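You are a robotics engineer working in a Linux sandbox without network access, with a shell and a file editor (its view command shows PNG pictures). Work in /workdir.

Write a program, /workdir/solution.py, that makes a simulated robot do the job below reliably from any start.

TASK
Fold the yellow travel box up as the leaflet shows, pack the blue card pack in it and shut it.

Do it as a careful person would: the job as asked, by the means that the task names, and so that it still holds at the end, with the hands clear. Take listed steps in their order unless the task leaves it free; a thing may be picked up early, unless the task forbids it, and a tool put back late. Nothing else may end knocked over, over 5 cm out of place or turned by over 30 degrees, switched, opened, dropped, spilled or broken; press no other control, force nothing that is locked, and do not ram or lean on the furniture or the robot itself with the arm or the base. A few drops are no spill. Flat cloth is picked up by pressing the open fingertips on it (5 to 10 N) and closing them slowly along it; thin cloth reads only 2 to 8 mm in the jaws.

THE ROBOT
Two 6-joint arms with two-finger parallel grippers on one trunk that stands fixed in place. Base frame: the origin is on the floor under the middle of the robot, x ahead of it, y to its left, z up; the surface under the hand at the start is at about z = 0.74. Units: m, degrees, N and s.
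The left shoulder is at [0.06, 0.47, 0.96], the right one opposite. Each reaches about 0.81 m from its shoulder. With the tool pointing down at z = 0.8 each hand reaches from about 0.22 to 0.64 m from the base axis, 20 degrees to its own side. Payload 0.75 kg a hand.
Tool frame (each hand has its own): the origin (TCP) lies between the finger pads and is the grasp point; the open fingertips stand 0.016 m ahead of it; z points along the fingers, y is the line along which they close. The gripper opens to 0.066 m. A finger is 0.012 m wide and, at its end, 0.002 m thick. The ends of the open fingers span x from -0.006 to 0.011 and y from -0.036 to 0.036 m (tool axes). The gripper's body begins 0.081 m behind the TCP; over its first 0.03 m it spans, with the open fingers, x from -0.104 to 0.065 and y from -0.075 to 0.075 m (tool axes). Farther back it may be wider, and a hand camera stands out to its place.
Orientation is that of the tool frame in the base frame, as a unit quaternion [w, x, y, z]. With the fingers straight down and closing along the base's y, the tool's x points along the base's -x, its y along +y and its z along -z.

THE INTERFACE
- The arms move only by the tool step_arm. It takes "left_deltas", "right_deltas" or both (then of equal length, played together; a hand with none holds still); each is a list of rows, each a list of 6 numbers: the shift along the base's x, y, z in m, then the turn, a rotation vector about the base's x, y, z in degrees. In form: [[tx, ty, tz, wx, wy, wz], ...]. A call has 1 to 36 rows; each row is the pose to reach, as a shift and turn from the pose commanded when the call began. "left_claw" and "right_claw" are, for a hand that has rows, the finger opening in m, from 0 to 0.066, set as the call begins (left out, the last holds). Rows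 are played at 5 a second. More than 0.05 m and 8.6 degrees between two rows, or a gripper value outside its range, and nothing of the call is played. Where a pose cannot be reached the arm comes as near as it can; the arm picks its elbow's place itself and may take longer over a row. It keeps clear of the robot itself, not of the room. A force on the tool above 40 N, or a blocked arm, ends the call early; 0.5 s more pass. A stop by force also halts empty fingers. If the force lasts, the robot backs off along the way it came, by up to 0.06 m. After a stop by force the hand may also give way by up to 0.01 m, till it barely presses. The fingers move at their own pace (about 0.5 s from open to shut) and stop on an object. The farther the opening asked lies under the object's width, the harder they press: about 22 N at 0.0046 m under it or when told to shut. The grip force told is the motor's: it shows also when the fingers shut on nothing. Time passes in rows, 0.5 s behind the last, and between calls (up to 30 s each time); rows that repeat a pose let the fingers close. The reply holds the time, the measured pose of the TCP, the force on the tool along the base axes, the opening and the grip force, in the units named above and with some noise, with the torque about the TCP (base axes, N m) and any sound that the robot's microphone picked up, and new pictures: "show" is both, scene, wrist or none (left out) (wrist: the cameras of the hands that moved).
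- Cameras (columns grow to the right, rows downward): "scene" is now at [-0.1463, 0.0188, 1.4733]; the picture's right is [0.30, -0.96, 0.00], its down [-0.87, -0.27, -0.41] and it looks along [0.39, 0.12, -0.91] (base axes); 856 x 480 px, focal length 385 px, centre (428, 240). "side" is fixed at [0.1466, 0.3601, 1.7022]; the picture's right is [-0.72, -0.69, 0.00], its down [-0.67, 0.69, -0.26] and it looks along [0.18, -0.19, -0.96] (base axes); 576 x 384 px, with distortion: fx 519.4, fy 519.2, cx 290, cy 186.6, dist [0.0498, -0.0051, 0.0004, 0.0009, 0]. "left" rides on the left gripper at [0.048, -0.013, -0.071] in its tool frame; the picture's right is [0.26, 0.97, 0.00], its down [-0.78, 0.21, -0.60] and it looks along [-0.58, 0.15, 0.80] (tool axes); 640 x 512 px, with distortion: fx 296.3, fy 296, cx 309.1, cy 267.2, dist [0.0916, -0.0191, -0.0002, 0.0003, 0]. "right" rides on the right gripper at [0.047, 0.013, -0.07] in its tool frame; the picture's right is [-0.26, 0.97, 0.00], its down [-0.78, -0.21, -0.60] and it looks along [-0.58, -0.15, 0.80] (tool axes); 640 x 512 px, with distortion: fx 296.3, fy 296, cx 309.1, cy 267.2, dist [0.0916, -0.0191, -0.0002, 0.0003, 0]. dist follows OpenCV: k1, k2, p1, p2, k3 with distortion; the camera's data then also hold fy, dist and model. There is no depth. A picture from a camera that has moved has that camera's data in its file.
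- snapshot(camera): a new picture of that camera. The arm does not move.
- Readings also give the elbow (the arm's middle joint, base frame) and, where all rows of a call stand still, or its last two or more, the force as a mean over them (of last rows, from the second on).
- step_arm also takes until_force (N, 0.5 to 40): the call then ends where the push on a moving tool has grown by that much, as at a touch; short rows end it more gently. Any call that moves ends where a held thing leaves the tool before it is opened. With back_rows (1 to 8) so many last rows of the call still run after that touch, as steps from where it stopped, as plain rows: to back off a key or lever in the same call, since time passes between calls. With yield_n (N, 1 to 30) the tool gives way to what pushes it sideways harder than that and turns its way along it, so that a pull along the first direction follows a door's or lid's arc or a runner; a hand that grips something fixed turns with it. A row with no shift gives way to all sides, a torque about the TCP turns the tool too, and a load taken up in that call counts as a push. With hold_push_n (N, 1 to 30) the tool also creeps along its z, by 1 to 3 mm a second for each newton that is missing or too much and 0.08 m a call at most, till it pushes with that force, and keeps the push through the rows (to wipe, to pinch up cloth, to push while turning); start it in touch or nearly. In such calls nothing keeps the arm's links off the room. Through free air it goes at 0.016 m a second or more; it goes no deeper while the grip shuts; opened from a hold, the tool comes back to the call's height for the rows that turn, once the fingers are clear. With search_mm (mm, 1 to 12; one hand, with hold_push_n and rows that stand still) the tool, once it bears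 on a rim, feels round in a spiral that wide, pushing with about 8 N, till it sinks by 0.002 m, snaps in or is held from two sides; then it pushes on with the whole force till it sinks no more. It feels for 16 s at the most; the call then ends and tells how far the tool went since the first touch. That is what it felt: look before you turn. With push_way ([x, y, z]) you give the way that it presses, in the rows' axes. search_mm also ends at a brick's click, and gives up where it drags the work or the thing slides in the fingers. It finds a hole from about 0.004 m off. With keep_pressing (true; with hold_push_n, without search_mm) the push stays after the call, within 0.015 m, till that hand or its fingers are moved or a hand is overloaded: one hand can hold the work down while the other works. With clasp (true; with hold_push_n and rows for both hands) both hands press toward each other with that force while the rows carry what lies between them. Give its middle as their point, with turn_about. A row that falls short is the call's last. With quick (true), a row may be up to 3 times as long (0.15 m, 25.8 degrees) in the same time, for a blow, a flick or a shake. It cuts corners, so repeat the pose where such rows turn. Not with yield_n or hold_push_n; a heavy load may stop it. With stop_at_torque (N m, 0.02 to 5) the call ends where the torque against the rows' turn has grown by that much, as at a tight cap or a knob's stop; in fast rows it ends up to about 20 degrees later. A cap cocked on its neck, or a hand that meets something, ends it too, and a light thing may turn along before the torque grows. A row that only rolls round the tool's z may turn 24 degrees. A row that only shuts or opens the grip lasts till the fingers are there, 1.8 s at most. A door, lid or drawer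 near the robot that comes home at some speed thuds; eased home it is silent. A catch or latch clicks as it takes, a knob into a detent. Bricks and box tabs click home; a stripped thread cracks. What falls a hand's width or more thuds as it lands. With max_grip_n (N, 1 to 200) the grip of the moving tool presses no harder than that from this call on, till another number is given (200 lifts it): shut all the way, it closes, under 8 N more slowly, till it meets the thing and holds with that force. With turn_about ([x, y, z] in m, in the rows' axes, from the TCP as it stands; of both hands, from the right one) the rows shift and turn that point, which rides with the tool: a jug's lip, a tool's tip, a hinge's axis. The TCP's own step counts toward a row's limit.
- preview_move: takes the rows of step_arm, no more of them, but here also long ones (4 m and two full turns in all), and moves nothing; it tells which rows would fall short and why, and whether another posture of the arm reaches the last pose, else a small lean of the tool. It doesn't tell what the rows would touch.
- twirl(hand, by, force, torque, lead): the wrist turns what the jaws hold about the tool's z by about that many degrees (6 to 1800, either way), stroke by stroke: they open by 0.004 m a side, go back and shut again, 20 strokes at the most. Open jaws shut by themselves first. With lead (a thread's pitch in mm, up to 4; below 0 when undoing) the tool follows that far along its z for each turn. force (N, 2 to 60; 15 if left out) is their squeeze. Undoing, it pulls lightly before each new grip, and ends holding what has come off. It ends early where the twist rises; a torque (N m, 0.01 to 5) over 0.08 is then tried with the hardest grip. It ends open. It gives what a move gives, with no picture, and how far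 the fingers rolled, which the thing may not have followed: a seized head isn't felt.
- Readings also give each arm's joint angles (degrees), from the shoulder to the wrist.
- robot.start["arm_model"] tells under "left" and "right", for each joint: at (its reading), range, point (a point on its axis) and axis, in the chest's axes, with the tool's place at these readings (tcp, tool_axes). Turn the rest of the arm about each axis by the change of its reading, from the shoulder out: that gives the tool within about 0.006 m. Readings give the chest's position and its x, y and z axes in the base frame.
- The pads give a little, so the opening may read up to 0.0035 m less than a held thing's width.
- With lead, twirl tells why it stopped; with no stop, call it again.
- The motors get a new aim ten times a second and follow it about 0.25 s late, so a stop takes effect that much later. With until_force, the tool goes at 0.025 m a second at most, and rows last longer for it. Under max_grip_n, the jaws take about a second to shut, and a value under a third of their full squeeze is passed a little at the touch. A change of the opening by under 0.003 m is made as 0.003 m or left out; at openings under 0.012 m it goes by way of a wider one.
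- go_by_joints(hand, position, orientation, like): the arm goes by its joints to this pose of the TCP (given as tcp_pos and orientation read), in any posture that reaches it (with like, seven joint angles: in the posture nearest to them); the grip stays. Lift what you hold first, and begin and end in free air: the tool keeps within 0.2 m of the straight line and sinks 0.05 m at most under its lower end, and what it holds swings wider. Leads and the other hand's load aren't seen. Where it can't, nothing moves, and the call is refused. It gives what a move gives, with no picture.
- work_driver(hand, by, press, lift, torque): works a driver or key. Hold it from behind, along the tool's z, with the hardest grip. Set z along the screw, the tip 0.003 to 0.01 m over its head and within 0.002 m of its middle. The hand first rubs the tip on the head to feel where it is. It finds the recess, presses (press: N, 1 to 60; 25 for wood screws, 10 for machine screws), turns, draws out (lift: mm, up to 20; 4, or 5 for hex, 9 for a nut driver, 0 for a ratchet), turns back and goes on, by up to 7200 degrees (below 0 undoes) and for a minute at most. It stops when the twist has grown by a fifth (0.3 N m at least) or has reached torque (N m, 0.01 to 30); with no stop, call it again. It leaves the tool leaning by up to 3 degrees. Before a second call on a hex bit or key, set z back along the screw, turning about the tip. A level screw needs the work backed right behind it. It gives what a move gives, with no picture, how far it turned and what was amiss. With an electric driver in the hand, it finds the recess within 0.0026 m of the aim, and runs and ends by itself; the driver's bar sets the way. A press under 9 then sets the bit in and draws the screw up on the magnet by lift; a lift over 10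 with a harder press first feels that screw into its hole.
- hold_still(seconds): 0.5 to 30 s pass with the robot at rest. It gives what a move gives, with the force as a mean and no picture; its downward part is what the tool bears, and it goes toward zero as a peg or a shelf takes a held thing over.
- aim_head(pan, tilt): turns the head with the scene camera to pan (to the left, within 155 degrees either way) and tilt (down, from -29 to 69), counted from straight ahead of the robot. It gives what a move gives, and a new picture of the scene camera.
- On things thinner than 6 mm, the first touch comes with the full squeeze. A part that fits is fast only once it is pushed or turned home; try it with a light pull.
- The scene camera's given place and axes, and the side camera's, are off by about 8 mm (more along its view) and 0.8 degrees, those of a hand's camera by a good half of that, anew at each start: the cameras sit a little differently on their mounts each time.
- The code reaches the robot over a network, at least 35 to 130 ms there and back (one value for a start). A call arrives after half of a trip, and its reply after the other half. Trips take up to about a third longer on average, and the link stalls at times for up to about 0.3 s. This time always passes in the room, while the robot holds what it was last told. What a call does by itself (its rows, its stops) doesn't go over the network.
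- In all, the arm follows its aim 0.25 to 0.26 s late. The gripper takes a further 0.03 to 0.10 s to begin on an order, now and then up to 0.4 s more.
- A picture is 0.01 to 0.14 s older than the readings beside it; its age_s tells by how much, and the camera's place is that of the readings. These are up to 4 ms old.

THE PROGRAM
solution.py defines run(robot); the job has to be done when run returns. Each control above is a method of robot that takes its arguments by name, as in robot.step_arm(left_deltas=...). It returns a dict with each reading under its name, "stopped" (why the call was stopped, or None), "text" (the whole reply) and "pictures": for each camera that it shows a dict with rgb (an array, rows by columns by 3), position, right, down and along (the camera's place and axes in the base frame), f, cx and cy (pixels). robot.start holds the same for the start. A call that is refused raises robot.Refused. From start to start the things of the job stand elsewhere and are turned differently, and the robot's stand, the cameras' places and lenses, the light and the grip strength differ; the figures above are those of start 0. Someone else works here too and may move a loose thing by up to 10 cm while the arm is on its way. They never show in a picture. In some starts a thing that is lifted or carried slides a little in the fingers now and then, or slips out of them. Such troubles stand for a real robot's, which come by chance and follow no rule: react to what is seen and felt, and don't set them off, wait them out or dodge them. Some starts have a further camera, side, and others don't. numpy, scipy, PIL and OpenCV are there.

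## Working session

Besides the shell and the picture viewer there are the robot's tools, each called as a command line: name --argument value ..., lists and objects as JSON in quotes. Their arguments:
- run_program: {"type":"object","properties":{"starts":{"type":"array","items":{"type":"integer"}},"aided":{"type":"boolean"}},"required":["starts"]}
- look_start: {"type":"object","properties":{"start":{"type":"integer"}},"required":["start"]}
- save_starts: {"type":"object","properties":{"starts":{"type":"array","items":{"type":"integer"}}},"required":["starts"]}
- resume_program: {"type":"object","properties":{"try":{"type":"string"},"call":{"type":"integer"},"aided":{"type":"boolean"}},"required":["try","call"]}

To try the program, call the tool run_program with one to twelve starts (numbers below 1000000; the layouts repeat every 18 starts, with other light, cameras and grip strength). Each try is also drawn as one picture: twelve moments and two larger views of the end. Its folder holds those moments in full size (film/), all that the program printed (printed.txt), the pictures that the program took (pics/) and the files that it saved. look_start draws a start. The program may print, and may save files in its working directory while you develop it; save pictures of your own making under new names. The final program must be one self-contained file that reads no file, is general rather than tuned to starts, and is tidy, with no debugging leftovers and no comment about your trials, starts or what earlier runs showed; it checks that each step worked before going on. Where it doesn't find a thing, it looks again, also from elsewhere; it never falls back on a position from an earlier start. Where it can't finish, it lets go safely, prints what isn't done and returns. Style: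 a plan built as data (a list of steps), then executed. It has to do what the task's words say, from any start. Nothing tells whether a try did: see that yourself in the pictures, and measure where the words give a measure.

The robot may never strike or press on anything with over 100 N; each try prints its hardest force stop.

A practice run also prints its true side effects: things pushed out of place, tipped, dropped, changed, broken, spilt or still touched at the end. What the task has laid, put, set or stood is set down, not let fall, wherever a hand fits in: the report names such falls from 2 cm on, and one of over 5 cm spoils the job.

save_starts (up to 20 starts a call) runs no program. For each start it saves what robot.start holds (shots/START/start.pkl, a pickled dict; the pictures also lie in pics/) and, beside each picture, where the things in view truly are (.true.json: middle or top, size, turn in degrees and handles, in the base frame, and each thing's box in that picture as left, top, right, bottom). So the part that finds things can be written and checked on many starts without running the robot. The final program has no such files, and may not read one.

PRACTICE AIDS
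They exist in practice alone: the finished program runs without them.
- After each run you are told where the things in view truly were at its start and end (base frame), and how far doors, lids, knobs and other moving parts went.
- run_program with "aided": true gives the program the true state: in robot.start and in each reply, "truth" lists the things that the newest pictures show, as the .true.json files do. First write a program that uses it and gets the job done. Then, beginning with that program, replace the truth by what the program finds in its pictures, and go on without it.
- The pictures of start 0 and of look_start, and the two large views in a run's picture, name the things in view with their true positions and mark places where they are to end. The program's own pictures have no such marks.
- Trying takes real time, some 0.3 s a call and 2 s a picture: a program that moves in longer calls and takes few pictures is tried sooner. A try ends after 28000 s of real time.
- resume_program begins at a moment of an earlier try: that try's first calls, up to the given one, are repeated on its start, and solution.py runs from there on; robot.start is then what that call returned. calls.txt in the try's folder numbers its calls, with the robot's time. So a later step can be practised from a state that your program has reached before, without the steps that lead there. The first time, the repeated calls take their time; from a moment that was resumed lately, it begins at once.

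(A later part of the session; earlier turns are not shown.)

```bash
cd /workdir && sed -n 296,350p src/50_job.py && cat src/45_bench.py
```

```text
            self.move({hand: [stop(lean, 0, away + 3, table + 1), stop(lean, 0, away + 8, table + 8)]}, speed=0.03)
        else:
            raise Failed("the fingertip did not get under the card")
        self.belief.expect(flap.crease, 4, 4)
        self.look(hand)
        self.swing_up(hand, flap, flip, 8, angle, 2)

    def sweep_round(self, hand, sweep):
        """Leads a panel round its crease with the closed fingers on its outer face, holds it there and lets it go."""
        name, angle, now = sweep.crease, sweep.angle + 3 * self.attempt, self.belief.angle(sweep.crease)[0]
        margin = 10 * MM / np.linalg.norm(np.cross(PANELS[name].axis, sweep.spot(0) - PANELS[name].pivot)) / DEG

        def stops(a, b, variant, push=0):
            angles = np.linspace(a, b, 2 + int(abs(b - a) / 10))
            return [sweep.stop(self.belief, each, SIDE[hand], variant, push) for each in angles]

        ways = []
        for variant in product((0, -20, 20), (0, -6, 6), (0, -12, 12, 24)):
            poses = [pose for pose, _ in stops(now - margin, angle, variant)][::-2][::-1]
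            ways.append((np.abs(variant) @ [0.1, 0.3, 0.2] * MM, poses, (variant, poses)))
        variant, poses = self.choose(hand, ways, 0, Room(self.surroundings(), self.box(but=moved_by(name))), 3 * MM, True)
        self.hold(other(hand), sweep.holds, self.sweep(hand, poses, 0),
                  *[self.box({name: each}) for each in np.linspace(now, angle, 6)])
        self.travel(hand, drawn_back(stops(now - margin, now, variant)[0][0], 0.06), 0, show="wrist")
        self.look(hand)
        self.move({hand: stops(now - margin, now, variant)[:1]})
        self.move({hand: stops(now, angle, variant, sweep.force)}, speed=0.05)
        self.take(self.robot.hold_still(seconds=sweep.dwell))
        self.belief.expect_all({name: sweep.rest * angle} | sweep.stirs)
        self.move({hand: stops(angle, (sweep.rest - 0.05) * angle - margin, variant)}, speed=0.06)
        self.move({hand: [drawn_back(self.aim(hand), 0.06)]}, show="wrist")
        self.measure(hand, name, sweep.rest * angle)

    def twist(self, hand, twist):
        """Pinches a panel from its side, bends it by the wrist, holds it there and lets it go."""
        side, ways = SIDE[hand], []
        bent, rest = twist.path[-2:]
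        for (k, slant), flip in product(enumerate(twist.slants), (1, -1)):
            grip = hand_at(np.array([twist.spot[0], twist.spot[1] * side, 0]) * MM, pointing(bearing(-side * (90 + slant)), flip * Z))
            poses = [pose for a, b in zip([{}] + twist.path, twist.path[:-1]) for pose, _ in twist.stops(self.belief, grip, a, b)]
            ways.append((k * MM, [drawn_back(poses[0], 0.07)] + poses, (grip, poses)))
        grip, poses = self.choose(hand, ways, 0.04, Room(self.surroundings(), self.box(but=moved_by("lid"))))
        if twist.holds:
            self.hold(other(hand), twist.holds, self.sweep(hand, poses, 0.04), *[self.box(each) for each in twist.path])
        else:
            self.let_go()
            self.park(other(hand))
        self.travel(hand, drawn_back(poses[0], 0.075), 0.05, show="wrist")
        self.look(hand)
        self.move({hand: twist.stops(self.belief, grip, {}, {})[:1]}, speed=0.06)
        self.move({hand: [self.aim(hand)]}, grip={hand: 0}, pause=4)
        self.move({hand: [stop for a, b in zip([{}] + twist.path, twist.path[:-1]) for stop in twist.stops(self.belief, grip, a, b, 1)]}, speed=0.05)
        self.take(self.robot.hold_still(seconds=twist.dwell))
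        self.move({hand: twist.stops(self.belief, grip, bent, rest, 0.5)}, speed=0.05)
        self.move({hand: [self.aim(hand)]}, grip={hand: 0.04}, pause=3)


# ---------------------------------------------------------------- working at the table

HOLDING = 16


@dataclass
class Holds:
    """Places (mm) at which the box may be held down, the best first, and how far apart the fingers stand."""
    us: tuple
    vs: tuple
    span: float = 0

    def on(self, side):
        return replace(self, vs=tuple(side * v for v in self.vs))


def parking(hand):
    return Pose([0.3, 0.36 * SIDE[hand], 0.96], attitude(-30 * SIDE[hand]))


def pressing_attitudes(hand):
    """Ways to stand a hand on its fingertips, each with a cost."""
    side = SIDE[hand]
    leans = [(0, 0)] + list(product((15, 24, 34, 45), (55, 90, 110, 135, 160)))
    return [(lean * 0.08 * MM + abs(heading + 45) * 0.01 * MM, attitude(heading * side, lean, toward * side))
            for (lean, toward), heading in product(leans, range(-180, 180, 30))]


class Bench(Rig):
    """The robot with what it knows of the things on the table."""

    def __init__(self, robot):
        super().__init__(robot)
        self.pack, self.packed, self.leaflet = None, False, np.zeros((0, 3))
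        self.holder, self.held, self.attempt = None, None, 0

    def body(self, hand):
        return arm_cloud(self.arms[hand].kinematics, self.joints(hand), self.arms[hand].width)

    def crowds(self, hand, cloud, margin=AMPLE):
        return cKDTree(self.body(hand)).query(cloud, distance_upper_bound=margin)[0].min() < margin

    def meets(self, goal):
        return all(least <= self.belief.angle(crease)[0] <= most for crease, (least, most) in goal.items())

    def surroundings(self):
        heights = np.arange(0, 0.25, SPACING)[:, None, None]
        leaflet = (self.leaflet + heights * [0.15, 0, 1]).reshape(-1, 3)
        return np.vstack([ROBOT_PLATE, leaflet] + ([self.pack(surface(PACK))] if self.pack and not self.packed else []))

    def box(self, changes=None, but=()):
        """The box's cloud, with some creases at other angles (degrees) than now."""
        angles = self.belief.angles() | {name: angle * DEG for name, angle in (changes or {}).items()}
        cloud = box_cloud(self.belief.frame(), angles, but)
        return np.vstack([cloud, self.belief.frame()(surface(PACK))]) if self.packed else cloud

    def track(self, hand, poses):
        """The joint angles along a list of poses, and the least ease on the way."""
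        kinematics = self.arms[hand].kinematics
        q, miss = kinematics.posture(poses[0])
        route = [q]
        for pose in poses[1:]:
            q, more = kinematics.solve(pose, q)
            route, miss = route + [q], max(miss, more)
        return route, min(map(kinematics.ease, route)) if miss < 0.5 * MM else -1

    def choose(self, hand, ways, width, room, least=6 * MM, tips=False, ample=AMPLE):
        """Of ways (cost, poses, result), the result of the one that is best in reach and in the clear."""
        best, choice, least = -np.inf, None, least * 0.6 ** self.attempt
        for cost, poses, result in sorted(ways, key=lambda way: way[0]):
            if ample - cost <= best:
                break
            clear = min(ample, *(room.clearance(pose(gripper_cloud(round(width, 2), tips))) for pose in poses))
            if clear < least or clear - cost <= best:
                continue
            route, ease = self.track(hand, poses)
            if ease < 0:
                continue
            clear = min(ample, *(room.clearance(arm_cloud(self.arms[hand].kinematics, q, width, tips)) for q in route))
            score = clear - cost - 0.6 * MM * max(0, 15 - ease / DEG)
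            if clear >= least and score > best:
                best, choice, self.chosen = score, result, (clear, cost, ease / DEG)
        if choice is None:
            raise NoRoom(f"the {hand} hand has no room to work")
        return choice

    def grip(self, hand, width, pause=3, **options):
        """Opens or shuts the fingers where the hand is."""
        self.move({hand: [(self.aim(hand), self.arms[hand].push)]}, grip={hand: width}, pause=pause, **options)

    def travel(self, hand, pose, width=None, **options):
        """Takes a free hand to a pose by a clear way, its fingers opened no wider than they must be."""
        arm = self.arms[hand]
        width = arm.width if width is None else width
        narrow = min(width, arm.width)
        room = Room(self.surroundings(), self.box(), self.body(other(hand)))
        start, (goal, miss) = self.joints(hand), arm.kinematics.posture(pose)
        if miss > 2 * MM:
            raise Failed(f"the {hand} hand cannot reach {pose.p.round(3)}")
        if self.crowds(other(hand), arm_cloud(arm.kinematics, goal, width), 5 * MM):
            raise Failed(f"the {other(hand)} hand is in the way")
        ends = [(arm.kinematics.pose(q).p, room.clearance(arm_cloud(arm.kinematics, q, narrow)) - 2 * MM) for q in (start, goal)]

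        def spare(q):
            """The room at some joint angles beyond what is wanted there: less of it near the way's ends."""
            place = arm.kinematics.pose(q).p
            wanted = min(18 * MM, *(clear + 0.15 * np.linalg.norm(place - end) for end, clear in ends))
            return room.clearance(arm_cloud(arm.kinematics, q, narrow)) / max(wanted, 1 * MM)

        def exits(q):
            here = arm.kinematics.pose(q)
            ways = [[], [drawn_back(here, 0.05)], [raised(here, 0.06)], [raised(here, 0.13)]]
            ways += [[first, Pose(first.p + [-0.02, 0.1 * SIDE[hand], 0.03], first.R)] for first in ways[1] + ways[2]]
            ways += [way + [parking(hand)] for way in ways[:4]]
            tracks = [[q] + [arm.kinematics.posture(stop)[0] for stop in way] for way in ways]
            return [track for track in tracks if np.abs(np.diff(track[:2], axis=0)).sum() < 3 or len(track) == 2]

        def length(stops):
            return (np.abs(np.diff(stops, axis=0)) * [3, 3, 3, 1, 1, 1]).max(1).sum() + 0.05 * len(stops)

        @lru_cache
        def leg(a, b):
            steps = np.linspace(a, b, 2 + int(length([a, b]) / (5 * DEG)))
            return steps, min(map(spare, steps))

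        best = (-np.inf, None)
        for stops in sorted((a + b[::-1] for a, b in product(exits(start), exits(goal))), key=length):
            legs = [leg(tuple(a), tuple(b)) for a, b in zip(stops, stops[1:])]
            clear = min(clear for _, clear in legs)
            if clear > best[0]:
                best = (clear, np.vstack([steps for steps, _ in legs]))
            if clear >= 1:
                break
        if best[0] < 0.5:
            raise Failed(f"the {hand} hand has no clear way")
        if width < arm.width - 3 * MM:
            self.grip(hand, width, 1)
        more = arm.adrift or width > narrow + 3 * MM
        self.swing(hand, best[1], **({} if more else options))
        if arm.adrift:
            self.jump(hand, arm.command, like=self.reply[hand + "_joint angles"])
        if more:
            self.move({hand: [pose]}, grip={hand: width}, pause=2, **options)

    def sweep(self, hand, poses, width):
        """The clouds of an arm that goes through these poses."""
        return [arm_cloud(self.arms[hand].kinematics, q, width) for q in self.track(hand, poses)[0]]

    def on_box(self, pose, force=(0, 0, 0)):
        """A stop given in the box's frame."""
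        frame = self.belief.frame()
        return frame @ pose, frame.R @ force

    def picture(self, camera):
        fresh = camera in self.reply.get("pictures", {})
        return self.view(camera, self.reply if fresh else None)

    def fit_box(self, view, slid=2 * MM):
        """Fits the box to a picture, allowing for ever larger slides. Tells whether it fits."""
        belief = self.belief
        before, best = (belief.x, belief.P), None
        for spread in (slid, slid + 4 * MM, slid + 12 * MM):
            belief.x, belief.P = before[0].copy(), before[1].copy()
            belief.doubt(spread, spread / 0.12)
            agree = belief.fit(view, belief.box_edges)
            if best is None or agree.sum() > 1.15 * best[0].sum() + 5:
                best = (agree, belief.x, belief.P)
            if best[0].sum() > 0.8 * len(best[0]):
                break
        fits = best[0].sum() >= 0.45 * len(best[0]) - 5
        belief.x, belief.P = best[1:] if fits else before
        self.seen = (best[0].sum(), best[0].sum() / max(1, len(best[0])))
        return fits

    def look(self, camera, slid=2 * MM):
        if not self.fit_box(self.picture(camera), slid):
            raise Failed("the box is not where it was")

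    def viewpoints(self, hand, crease):
        """Cameras that show a crease's panel: as they stand, and then the hand's from above and from the side."""
        yield hand
        yield "scene"
        for leans, towards in (((10, 25), (90, 135, 180)), ((50, 40), (90, 65, 115))):
            middle, ways = self.belief.poses()[crease](PANELS[crease].middle()), []
            for (k, lean), (j, toward), heading, away in product(enumerate(leans), enumerate(towards), range(-180, 180, 45), (0.08, 0.12)):
                pose = drawn_back(hand_at(middle, attitude(heading, lean, toward * SIDE[hand])), away)
                ways.append(((k + j + 50 * away) * MM + 0.01 * abs(self.aim(hand).gap(pose)[1]), [pose], pose))
            try:
                room = Room(self.surroundings(), self.box(), arm=[self.body(other(hand))])
                self.travel(hand, self.choose(hand, ways, WIDE_OPEN, room, 15 * MM, True), WIDE_OPEN, show="wrist")
            except Failed:
                continue
            yield hand

    def measure(self, hand, crease, expected):
        """Finds a crease's angle afresh, from more pictures until they leave no doubt."""
        belief, degrees = self.belief, np.arange(-46 if crease == "lid" else -2, 130, 2.0)
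        support, fits = -np.minimum(((degrees - expected) / 12) ** 2, 3), False
        belief.expect(crease, expected, 6)
        for camera in self.viewpoints(hand, crease):
            view, before = self.picture(camera), (belief.x.copy(), belief.P.copy())
            fitted = self.fit_box(view)
            support += belief.support(view, crease, degrees)
            peak = degrees[support.argmax()]
            if abs(peak - belief.angle(crease)[0]) > 4:
                belief.x, belief.P = before
                belief.expect(crease, peak, 3)
                fitted = self.fit_box(view)
            fits |= fitted
            self.lead = (camera, peak, support.max() - support[np.abs(degrees - peak) > 10].max())
            if fitted and support.max() > support[np.abs(degrees - peak) > 10].max() + 8:
                break
        if not fits:
            raise Failed("the box is not where it was")

    def scenes(self):
        """Pictures of the table from the head, turned in several ways."""
        for pan, tilt in ((5, 55), (25, 50), (-20, 50)):
            self.take(self.robot.aim_head(pan=pan, tilt=tilt))
            yield self.picture("scene")

    def locate_box(self, headings):
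        """Finds the box anywhere on the table, and the leaflet beyond it. Returns the picture that shows them."""
        for view in self.scenes():
            for tried in (headings, np.arange(-6, 7, 2)):
                score, *place = find_box(self.belief, view, self.belief.heading() + tried)
                if score > 0.25:
                    self.belief.place(*place, 10 * MM, 2 * DEG)
            if score > 0.25 and self.fit_box(view):
                return view
        raise Failed("the box is not to be seen")

    def locate_pack(self, camera):
        """Finds the pack with a camera or, failing that, from the head. Tells whether it lay where it was thought to."""
        def views():
            yield self.picture(camera)
            for hand in HANDS:
                self.park(hand)
            yield from self.scenes()

        for k, view in enumerate(views()):
            score, pose = find_pack(self.belief, view)
            if score > 0.7:
                before, self.pack = self.pack, pose
                return k == 0 and before is not None and before.gap(pose)[0] < 0.03
        raise Failed("the pack is not to be seen")

    def withdraw(self):
        """Gets both hands off the box, whatever they were doing, and parks them."""
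        self.holder = None
        for hand, arm in self.arms.items():
            if self.crowds(hand, np.vstack([self.box(), self.belief.frame()(PANEL_CLOUDS["floor"])]), 0.03) or self.aim(hand).p[2] < TABLE_Z + 0.05:
                self.move({hand: [self.tool(hand)]}, grip={hand: max(arm.width, 0.014)}, pause=2, max_grip_n=200)
                for way_out in (drawn_back, raised):
                    with suppress(Failed):
                        self.move({hand: [way_out(self.aim(hand), 0.06)]}, speed=0.05)
                        break
        for hand in HANDS:
            try:
                self.park(hand)
            except Failed:
                with suppress(Failed):
                    self.move({hand: [raised(self.aim(hand), 0.08)]})
                self.jump(hand, parking(hand))

    def let_go(self):
        """Lifts the hand that holds the box down."""
        hand, self.holder = self.holder, None
        if hand:
            here = self.aim(hand)
            self.move({hand: [raised(here, 2 * MM), drawn_back(raised(here, 12 * MM), 15 * MM)]}, speed=0.06)

    def park(self, hand):
        if self.holder == hand:
            self.let_go()
        if self.aim(hand).gap(parking(hand))[0] > 0.03:
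            self.travel(hand, parking(hand))

    def hold(self, hand, holds, arm, *clouds):
        """Presses the box down in the best of some ways that is clear of the other arm and of some clouds."""
        frame, ways = self.belief.frame(), []
        for (u, v), (cost, R) in product(product(holds.us, holds.vs), pressing_attitudes(hand)):
            if not holds.span or abs(R[2, 1]) < 0.01:
                spot = hand_at(np.array([u, v, 1]) * MM, R)
                stays = self.holder == hand and np.allclose(spot.p, self.held.p) and np.allclose(R, self.held.R)
                cost += (0.1 * abs(u - holds.us[0]) + 0.2 * abs(v - holds.vs[0]) - 5 * stays) * MM
                ways.append((cost, [frame @ spot, frame @ drawn_back(spot, 20 * MM)], (spot, stays)))
        spot, stays = self.choose(hand, ways, holds.span, Room(self.surroundings(), self.box(), *clouds, arm=arm), ample=12 * MM)
        if stays:
            return
        self.let_go()
        if self.crowds(other(hand), np.vstack(self.sweep(hand, [frame @ spot, frame @ drawn_back(spot, 20 * MM)], holds.span))):
            self.park(other(hand))
        self.travel(hand, frame @ drawn_back(spot, 20 * MM), holds.span, show="wrist")
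        self.look(hand)
        self.move({hand: [self.on_box(drawn_back(spot, 5 * MM)), self.on_box(spot, -7 * Z)]}, speed=0.04)
        self.move({hand: [(self.tool(hand), -HOLDING * Z)]})
        self.holder, self.held = hand, spot
```

```bash
cd /workdir && cat src/40_motion.py src/38_room.py && cat dev/full.py dev/go.sh dev/x.sh dev/rub.py
```

```text
# ---------------------------------------------------------------- moving

POINT_DOWN = np.diag([-1.0, 1, -1])


class Arm:
    """Keeps one arm's commanded joints, and leads them by their friction and sag."""
    FRICTION = np.array([0.3, 0.18, 0.25, 0.17, 0.15, 0.3]) * DEG
    FRICTION_PER_NM = np.array([0, 0.08, 0.06, 0, 0, 0]) * DEG
    SAG_PER_NM = np.array([0, 0.176, 0.155, 0.75, 0.5, 0]) * DEG
    GIVE_PER_NM = np.array([0.72, 0.22, 0.26, 1.1, 1.1, 0]) * DEG

    def __init__(self, start, hand):
        self.hand, self.kinematics = hand, Kinematics(start, hand)
        self.read(start)
        self.rest()
        self.halted()

    def read(self, reply):
        w, *xyz = reply[self.hand + "_orientation"]
        pose = Pose(reply[self.hand + "_tcp_pos"], Rotation.from_quat([*xyz, w]).as_matrix())
        rough = np.array(reply[self.hand + "_joint angles"])[Kinematics.JOINTS] * DEG
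        self.joints = self.kinematics.solve(pose, rough)[0]
        self.width = reply[self.hand + "_grip_width"]
        self.force = np.array(reply[self.hand + "_contact_force"])

    def rest(self):
        """Takes the measured joints as the aim."""
        self.aim, self.lead, self.strain, self.push = self.joints, np.zeros(6), np.zeros(6), np.zeros(3)

    def halted(self):
        """The robot has stopped the arm and holds it where it is, so its commanded pose is known only roughly."""
        self.command = self.kinematics.pose(self.joints - self.SAG_PER_NM * self.kinematics.gravity(self.joints))
        self.adrift = True

    def lacking(self):
        """The further push that would take the fingertips to where they were sent."""
        tool, axes, points = self.kinematics.forward(self.aim)
        levers = np.cross(axes, tool(TIP_Z * Z) - points)
        miss = tool(TIP_Z * Z) - self.kinematics.pose(self.joints)(TIP_Z * Z)
        return np.linalg.solve(levers.T @ (levers * self.GIVE_PER_NM[:, None]), miss)

    def commands(self, path):
        """The poses to command so that the joints pass through the given angles, pushing with the given forces."""
        poses = []
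        for q, push in path:
            tool, axes, points = self.kinematics.forward(q)
            torque, weight = np.cross(axes, tool(TIP_Z * Z) - points) @ push, self.kinematics.gravity(q)
            strain = self.GIVE_PER_NM * torque
            self.lead = np.clip(self.lead + (q + strain - self.aim - self.strain) / (0.15 * DEG), -1, 1)
            self.aim, self.strain, self.push = q, strain, push
            friction = self.FRICTION + self.FRICTION_PER_NM * np.abs(weight - torque)
            poses.append(self.kinematics.pose(q + strain - self.SAG_PER_NM * weight + friction * self.lead))
        return poses


def row_marks(spans):
    """For legs that take so many seconds: each row's leg, and how far along it the row lies."""
    times = np.r_[0, np.cumsum(np.maximum(spans, 1e-3))]
    marks = np.interp(np.linspace(0, times[-1], int(np.ceil(5 * times[-1])) + 1)[1:], times, range(len(times)))
    legs = np.minimum(marks.astype(int), len(spans) - 1)
    return list(zip(legs, marks - legs))


class Rig:
    """The robot, moved in true places of the base frame."""

    def __init__(self, robot):
        self.robot, self.carrying, self.clicks = robot, False, 0
        self.arms = {hand: Arm(robot.start, hand) for hand in HANDS}
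        self.belief = Belief({hand: arm.kinematics for hand, arm in self.arms.items()})

    def take(self, reply):
        for arm in self.arms.values():
            arm.read(reply)
        self.reply = reply
        self.clicks += str(reply.get("heard")).count("click")

    def tool(self, hand):
        """Where the hand is."""
        return self.belief.tool(hand, self.arms[hand].joints)

    def aim(self, hand):
        """Where the hand was last sent."""
        return self.belief.tool(hand, self.arms[hand].aim)

    def view(self, camera, reply=None):
        reply = reply or self.robot.snapshot(camera=camera)
        return View(camera, reply["pictures"][camera], {hand: arm.joints for hand, arm in self.arms.items()},
                    {hand: arm.width for hand, arm in self.arms.items()})

    def jump(self, hand, pose, **options):
        """Goes by the joints to a pose as read, after which the commanded pose is known exactly."""
        arm = self.arms[hand]
        *xyz, w = Rotation.from_matrix(pose.R).as_quat()
        self.take(self.robot.go_by_joints(hand=hand, position=pose.p.tolist(), orientation=[float(v) for v in (w, *xyz)], **options))
        arm.rest()
        arm.command, arm.adrift = pose, False

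    def joints(self, hand):
        """The true angles that the joints were last sent to."""
        return self.arms[hand].aim + self.belief.x[Belief.OFFSETS[hand]]

    def move(self, paths, speed=0.1, spin=30, **options):
        """Takes each hand, in step, through its list of poses, each with the force to push there if any."""
        count = max(len(path) for path in paths.values())
        legs, pushes = {}, {}
        for hand, path in paths.items():
            stops = [(self.aim(hand), self.arms[hand].push), *path, *[path[-1]] * (count - len(path))]
            legs[hand] = [stop[0] if isinstance(stop, tuple) else stop for stop in stops]
            pushes[hand] = np.array([stop[1] if isinstance(stop, tuple) else np.zeros(3) for stop in stops], float)
        spans = [[max(*(legs[hand][k].gap(legs[hand][k + 1]) / np.array([speed, spin * DEG])),
                      np.linalg.norm(pushes[hand][k + 1] - pushes[hand][k]) / 12) for k in range(count)]
                 for hand in paths]
        rows = {hand: [] for hand in paths}
        for hand, leg in legs.items():
            q = self.joints(hand)
            for k, share in row_marks(np.max(spans, 0)):
                q, miss = self.arms[hand].kinematics.solve(leg[k].toward(leg[k + 1], share), q)
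                if miss > 4 * MM:
                    raise Failed(f"the {hand} hand cannot reach {leg[k + 1].p.round(3)}")
                rows[hand].append((q, pushes[hand][k] + share * (pushes[hand][k + 1] - pushes[hand][k])))
        self.follow(rows, **options)

    def swing(self, hand, route, **options):
        """Takes a free hand through closely spaced joint angles."""
        poses = [self.arms[hand].kinematics.pose(q) for q in route]
        spans = [max(*(a.gap(b) / np.array([0.18, 36 * DEG])), np.abs(step).max() / (45 * DEG))
                 for a, b, step in zip(poses, poses[1:], np.diff(route, axis=0))]
        rows = [(route[k] + share * (route[k + 1] - route[k]), np.zeros(3)) for k, share in row_marks(spans)]
        self.follow({hand: rows}, **options)

    def follow(self, rows, grip=None, pause=0, **options):
        """Plays rows of joint angles and pushes. Where only a flap has slipped from the fingers, it goes on."""
        commands = {}
        for hand, path in rows.items():
            path = [(q - self.belief.x[Belief.OFFSETS[hand]], push) for q, push in path + path[-1:] * pause]
            commands[hand] = self.arms[hand].commands(path)
        options |= {hand + "_claw": float(width) for hand, width in (grip or {}).items()}
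        while any(commands.values()):
            commands = in_short_rows({hand: [self.arms[hand].command] + poses for hand, poses in commands.items()})
            left, before = len(next(iter(commands.values()))), {hand: arm.command for hand, arm in self.arms.items()}
            call = {name: value for name, value in options.items() if name != "show" or left <= 36}
            for hand, poses in commands.items():
                call[hand + "_deltas"] = [[*(pose.p - before[hand].p).tolist(), *(rotvec(pose.R @ before[hand].R.T) / DEG).tolist()]
                                          for pose in poses[:36]]
                self.arms[hand].command = poses[:36][-1]
            self.take(self.robot.step_arm(**call))
            trouble, done = self.reply["stopped"] or next((key for key in self.reply if "out of reach" in key), None), 36
            if trouble:
                for arm in self.arms.values():
                    arm.halted()
                if self.carrying or "left the tool" not in trouble:
                    self.give_up_moving()
                    raise Failed(f"a move was cut short: {trouble}")
                done = max(0, int(re.search(r"\d+", trouble).group()) - 2)
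                commands = {hand: commands.get(hand, [before[hand]] * left) for hand in HANDS}
            commands = {hand: poses[done:] for hand, poses in commands.items()}

    def give_up_moving(self):
        for arm in self.arms.values():
            arm.rest()


def in_short_rows(commands):
    """Each hand's poses after its first, with more put between those that lie too far apart for one row."""
    steps = np.array([[a.gap(b) for a, b in zip(poses, poses[1:])] for poses in commands.values()])
    parts = (steps / [0.048, 8.3 * DEG]).max(axis=(0, 2)).astype(int) + 1
    return {hand: [a.toward(b, (k + 1) / count) for a, b, count in zip(poses, poses[1:], parts) for k in range(count)]
            for hand, poses in commands.items()}


def hand_at(point, R, finger=0, width=0):
    """The tool's pose that puts a fingertip (finger +1 or -1; 0: between both) at a point."""
    return Pose(np.asarray(point) - R @ [TIP_X, finger * width / 2, TIP_Z], R)


def pointing(along, closing):
    """The tool's axes for fingers that point one way and close along another."""
    along = unit(along)
    across = unit(np.cross(closing, along))
    return np.array([across, np.cross(along, across), along]).T


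def attitude(heading, lean=0, toward=0):
    """Fingers down, turned by `heading`; then the wrist leans by `lean` toward the bearing `toward` (degrees)."""
    return turn(lean * DEG * np.array([-np.sin(toward * DEG), np.cos(toward * DEG), 0])) @ turn(heading * DEG * Z) @ POINT_DOWN


def raised(pose, height):
    return Pose(pose.p + height * Z, pose.R)


def drawn_back(pose, length):
    return Pose(pose.p - length * pose.R[:, 2], pose.R)


def other(hand):
    return HANDS[1 - HANDS.index(hand)]


# ---------------------------------------------------------------- keeping clear
# Bodies are clouds of points on their surfaces.

SPACING = 9 * MM
AMPLE = 25 * MM


def surface(corners, spacing=SPACING):
    """Points all over a convex body."""
    points = []
    for a, b, c in corners[ConvexHull(corners).simplices]:
        count = int(np.linalg.norm([b - a, c - a, c - b], axis=1).max() / (0.7 * spacing)) + 1
        i, j = np.triu_indices(count + 1)
        points.append(a + (np.outer(j - i, b - a) + np.outer(i, c - a)) / count)
    points = np.vstack(points)
    return np.vstack([corners, points[np.unique(np.round(points / spacing), axis=0, return_index=True)[1]]])


@lru_cache
def gripper_cloud(width, tips=True):
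    cloud = np.vstack([surface(part) for part in gripper_parts(width)])
    return cloud if tips else cloud[cloud[:, 2] < -25 * MM]


def arm_cloud(kinematics, q, width, tips=True):
    """The hand and the forearm."""
    tool, axes, points = kinematics.forward(q)
    along = unit(points[4] - points[3])
    ring = np.array([turn(k * 30 * DEG * along) @ axes[4] for k in range(12)]) * 36 * MM
    forearm = points[4] + np.arange(-0.25, 0.04, 0.014)[:, None, None] * along + ring
    return np.vstack([tool(gripper_cloud(round(width, 2), tips)), forearm.reshape(-1, 3)])


PANEL_CLOUDS = {name: surface(np.vstack([np.c_[panel.outline, np.full(len(panel.outline), height)]
                                         for height in (-CARD / 2, CARD / 2)]), 5 * MM) for name, panel in PANELS.items()}
CLOSED_FINGERS = np.vstack([surface(part, 3 * MM) for part in gripper_parts(0)[0:4:2]])
ROBOT_PLATE = surface(block((130, 182), (-450, 450), (802, 840)))


def box_cloud(frame, angles, but=()):
    """Those parts of the box that stand off the table."""
    cloud = np.vstack([pose(PANEL_CLOUDS[name]) for name, pose in fold(frame, angles).items() if name not in but])
    return cloud[cloud[:, 2] > frame.p[2] + 8 * MM]


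class Room:
    """Things to keep clear of, the table included. The other arm gets a wider berth."""

    def __init__(self, *clouds, arm=()):
        self.trees = [(cKDTree(np.vstack(each)), berth) for each, berth in ((clouds, 0), (arm, 7 * MM)) if len(each)]

    def clearance(self, cloud):
        return min(AMPLE, cloud[:, 2].min() - TABLE_Z + 5 * MM,
                   *(tree.query(cloud, distance_upper_bound=AMPLE + berth)[0].min() - berth for tree, berth in self.trees))
def run(robot):
    g=begin(robot,FROM);dry=getattr(robot,'dry',0)==1
    first=int(re.search(r'ck_(\d+)',FROM).group(1)) if FROM else 0
    try:
        for k,step in list(enumerate(PLAN))[first:STOP]:
            g.ck('%02d'%k);n=g.robot.n;g.trace=k in TRACE
            if dry and g.verbose: print('#',k,step.name)
            if k in TRACE: step.tries=1
            try: achieve(g,step)
            finally:
                if not dry and g.robot.n>n: print(f'#{k} c{n} {step.name[:24]} x{g.attempt+1}:',g.errors())
        g.ck('%02d'%(k+1));g.trace=False
        if STOP is None: g.withdraw()
    except Failed as e: print('GAVE UP',e)
    if not dry: g.robot.snapshot(camera='scene');print('END',ang(g))
#!/bin/bash
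# go.sh [checkpoint|-] [stop step|None] [trace steps]
cd /workdir
F="None"; [ -n "$1" ] && [ "$1" != "-" ] && F="'$1'"
{ echo "FINE=${FINE:-0};FROM=$F;STOP=${2:-None};TRACE=[${3}]"; cat dev/full.py; } > dev/_go.py
python3 dev/build.py dev/_go.py
[ "$F" != "None" ] && python3 -c "import pickle;d=pickle.load(open('runs/$1','rb'));print('resume at call',d['n'])"
exit 0
#!/bin/bash
# x.sh devfile 'python header'
cd /workdir; { echo "$2"; cat $1; } > dev/_go.py; python3 dev/build.py dev/_go.py
def run(robot):
    g=begin(robot,FROM);hand='left';flap=FRONT;holds=PLAN[9].arguments[3]
    out = bearing(flap.out)
    along, start = np.cross(Z, out) * np.sign(flap.slide), -abs(flap.slide)
    flip = g.plan_lift(hand, flap, np.linspace(0, 60, 4), holds, (0, 4, (start * along + 10 * out + 24 * Z) * MM, 0),(0, 4, start * MM * along, 0))
    def stop(lean, way, away, height, push=0, down=0, drag=0):
        pose = flap.stop(0, flip, lean, (way * along + away * out + (height - 1) * Z) * MM, 0)[0]
        return g.on_box(pose, drag * along - push * out - down * Z)
    def felt(lean):
        tip = [TIP_X, flip * flap.width / 2, TIP_Z]
        miss = g.belief.frame().R.T @ (g.tool(hand)(tip) - stop(lean, 0, 0, 0)[0](tip)) / MM
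        return miss @ along, miss @ out, miss[2]
    def braced(push):
        return g.aim(other(hand)), g.on_box(Pose(), max(0, push - 5) * out - HOLDING * Z)[1]
    def st(L):
        g.robot.snapshot(camera='left');T=g.robot.truth;f=g.belief.frame().R.T@g.arms[hand].force
        return '%.1f(%.1f,%.1f f%.0f,%.0f)'%(T['front']['now'],*felt(L)[1:],f[0],f[2])
    g.travel(hand, stop(4, start, 10, 25)[0], flap.width, show="wrist");g.look(hand)
    for L,rise,push,speed,parts in TESTS:
        g.move({hand: [stop(L, start, 6, 8)]})
        g.move({hand: [stop(L, start, 5, 0, 0, 4), stop(L, start, 0, 0, 6, 4), stop(L, start, 0, 0, max(6, push), 3)],other(hand): [braced(0), braced(0), braced(push)]}, speed=0.02)
        way, away, table = felt(L);o=[st(L)]
        P=[stop(L, way, away - height ** 2 / 80, table + height, push - height / 6) for height in np.linspace(0, rise, 4)]
        for part in ([[p] for p in P] if parts else [P]):
            g.move({hand:part}, speed=speed);o.append(st(L))
        g.move({hand: [stop(L, way, away + 1, table + rise - 1), stop(L, way, away + 7, table + rise)], other(hand): [braced(0)]}, speed=0.012)
        o.append(st(L));b=g.robot.truth['yellow travel box']
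        print((L,rise,push,speed),*o,'yaw %.0f'%(b['yaw']+90))
        g.move({hand:[stop(L,way,away+7,14),stop(L,way,-8,14),stop(L,way,-8,2,0,5)]},speed=.05);g.move({hand:[stop(L,way,-8,14),stop(L,way,8,14)]},show='wrist');g.look(hand)
```

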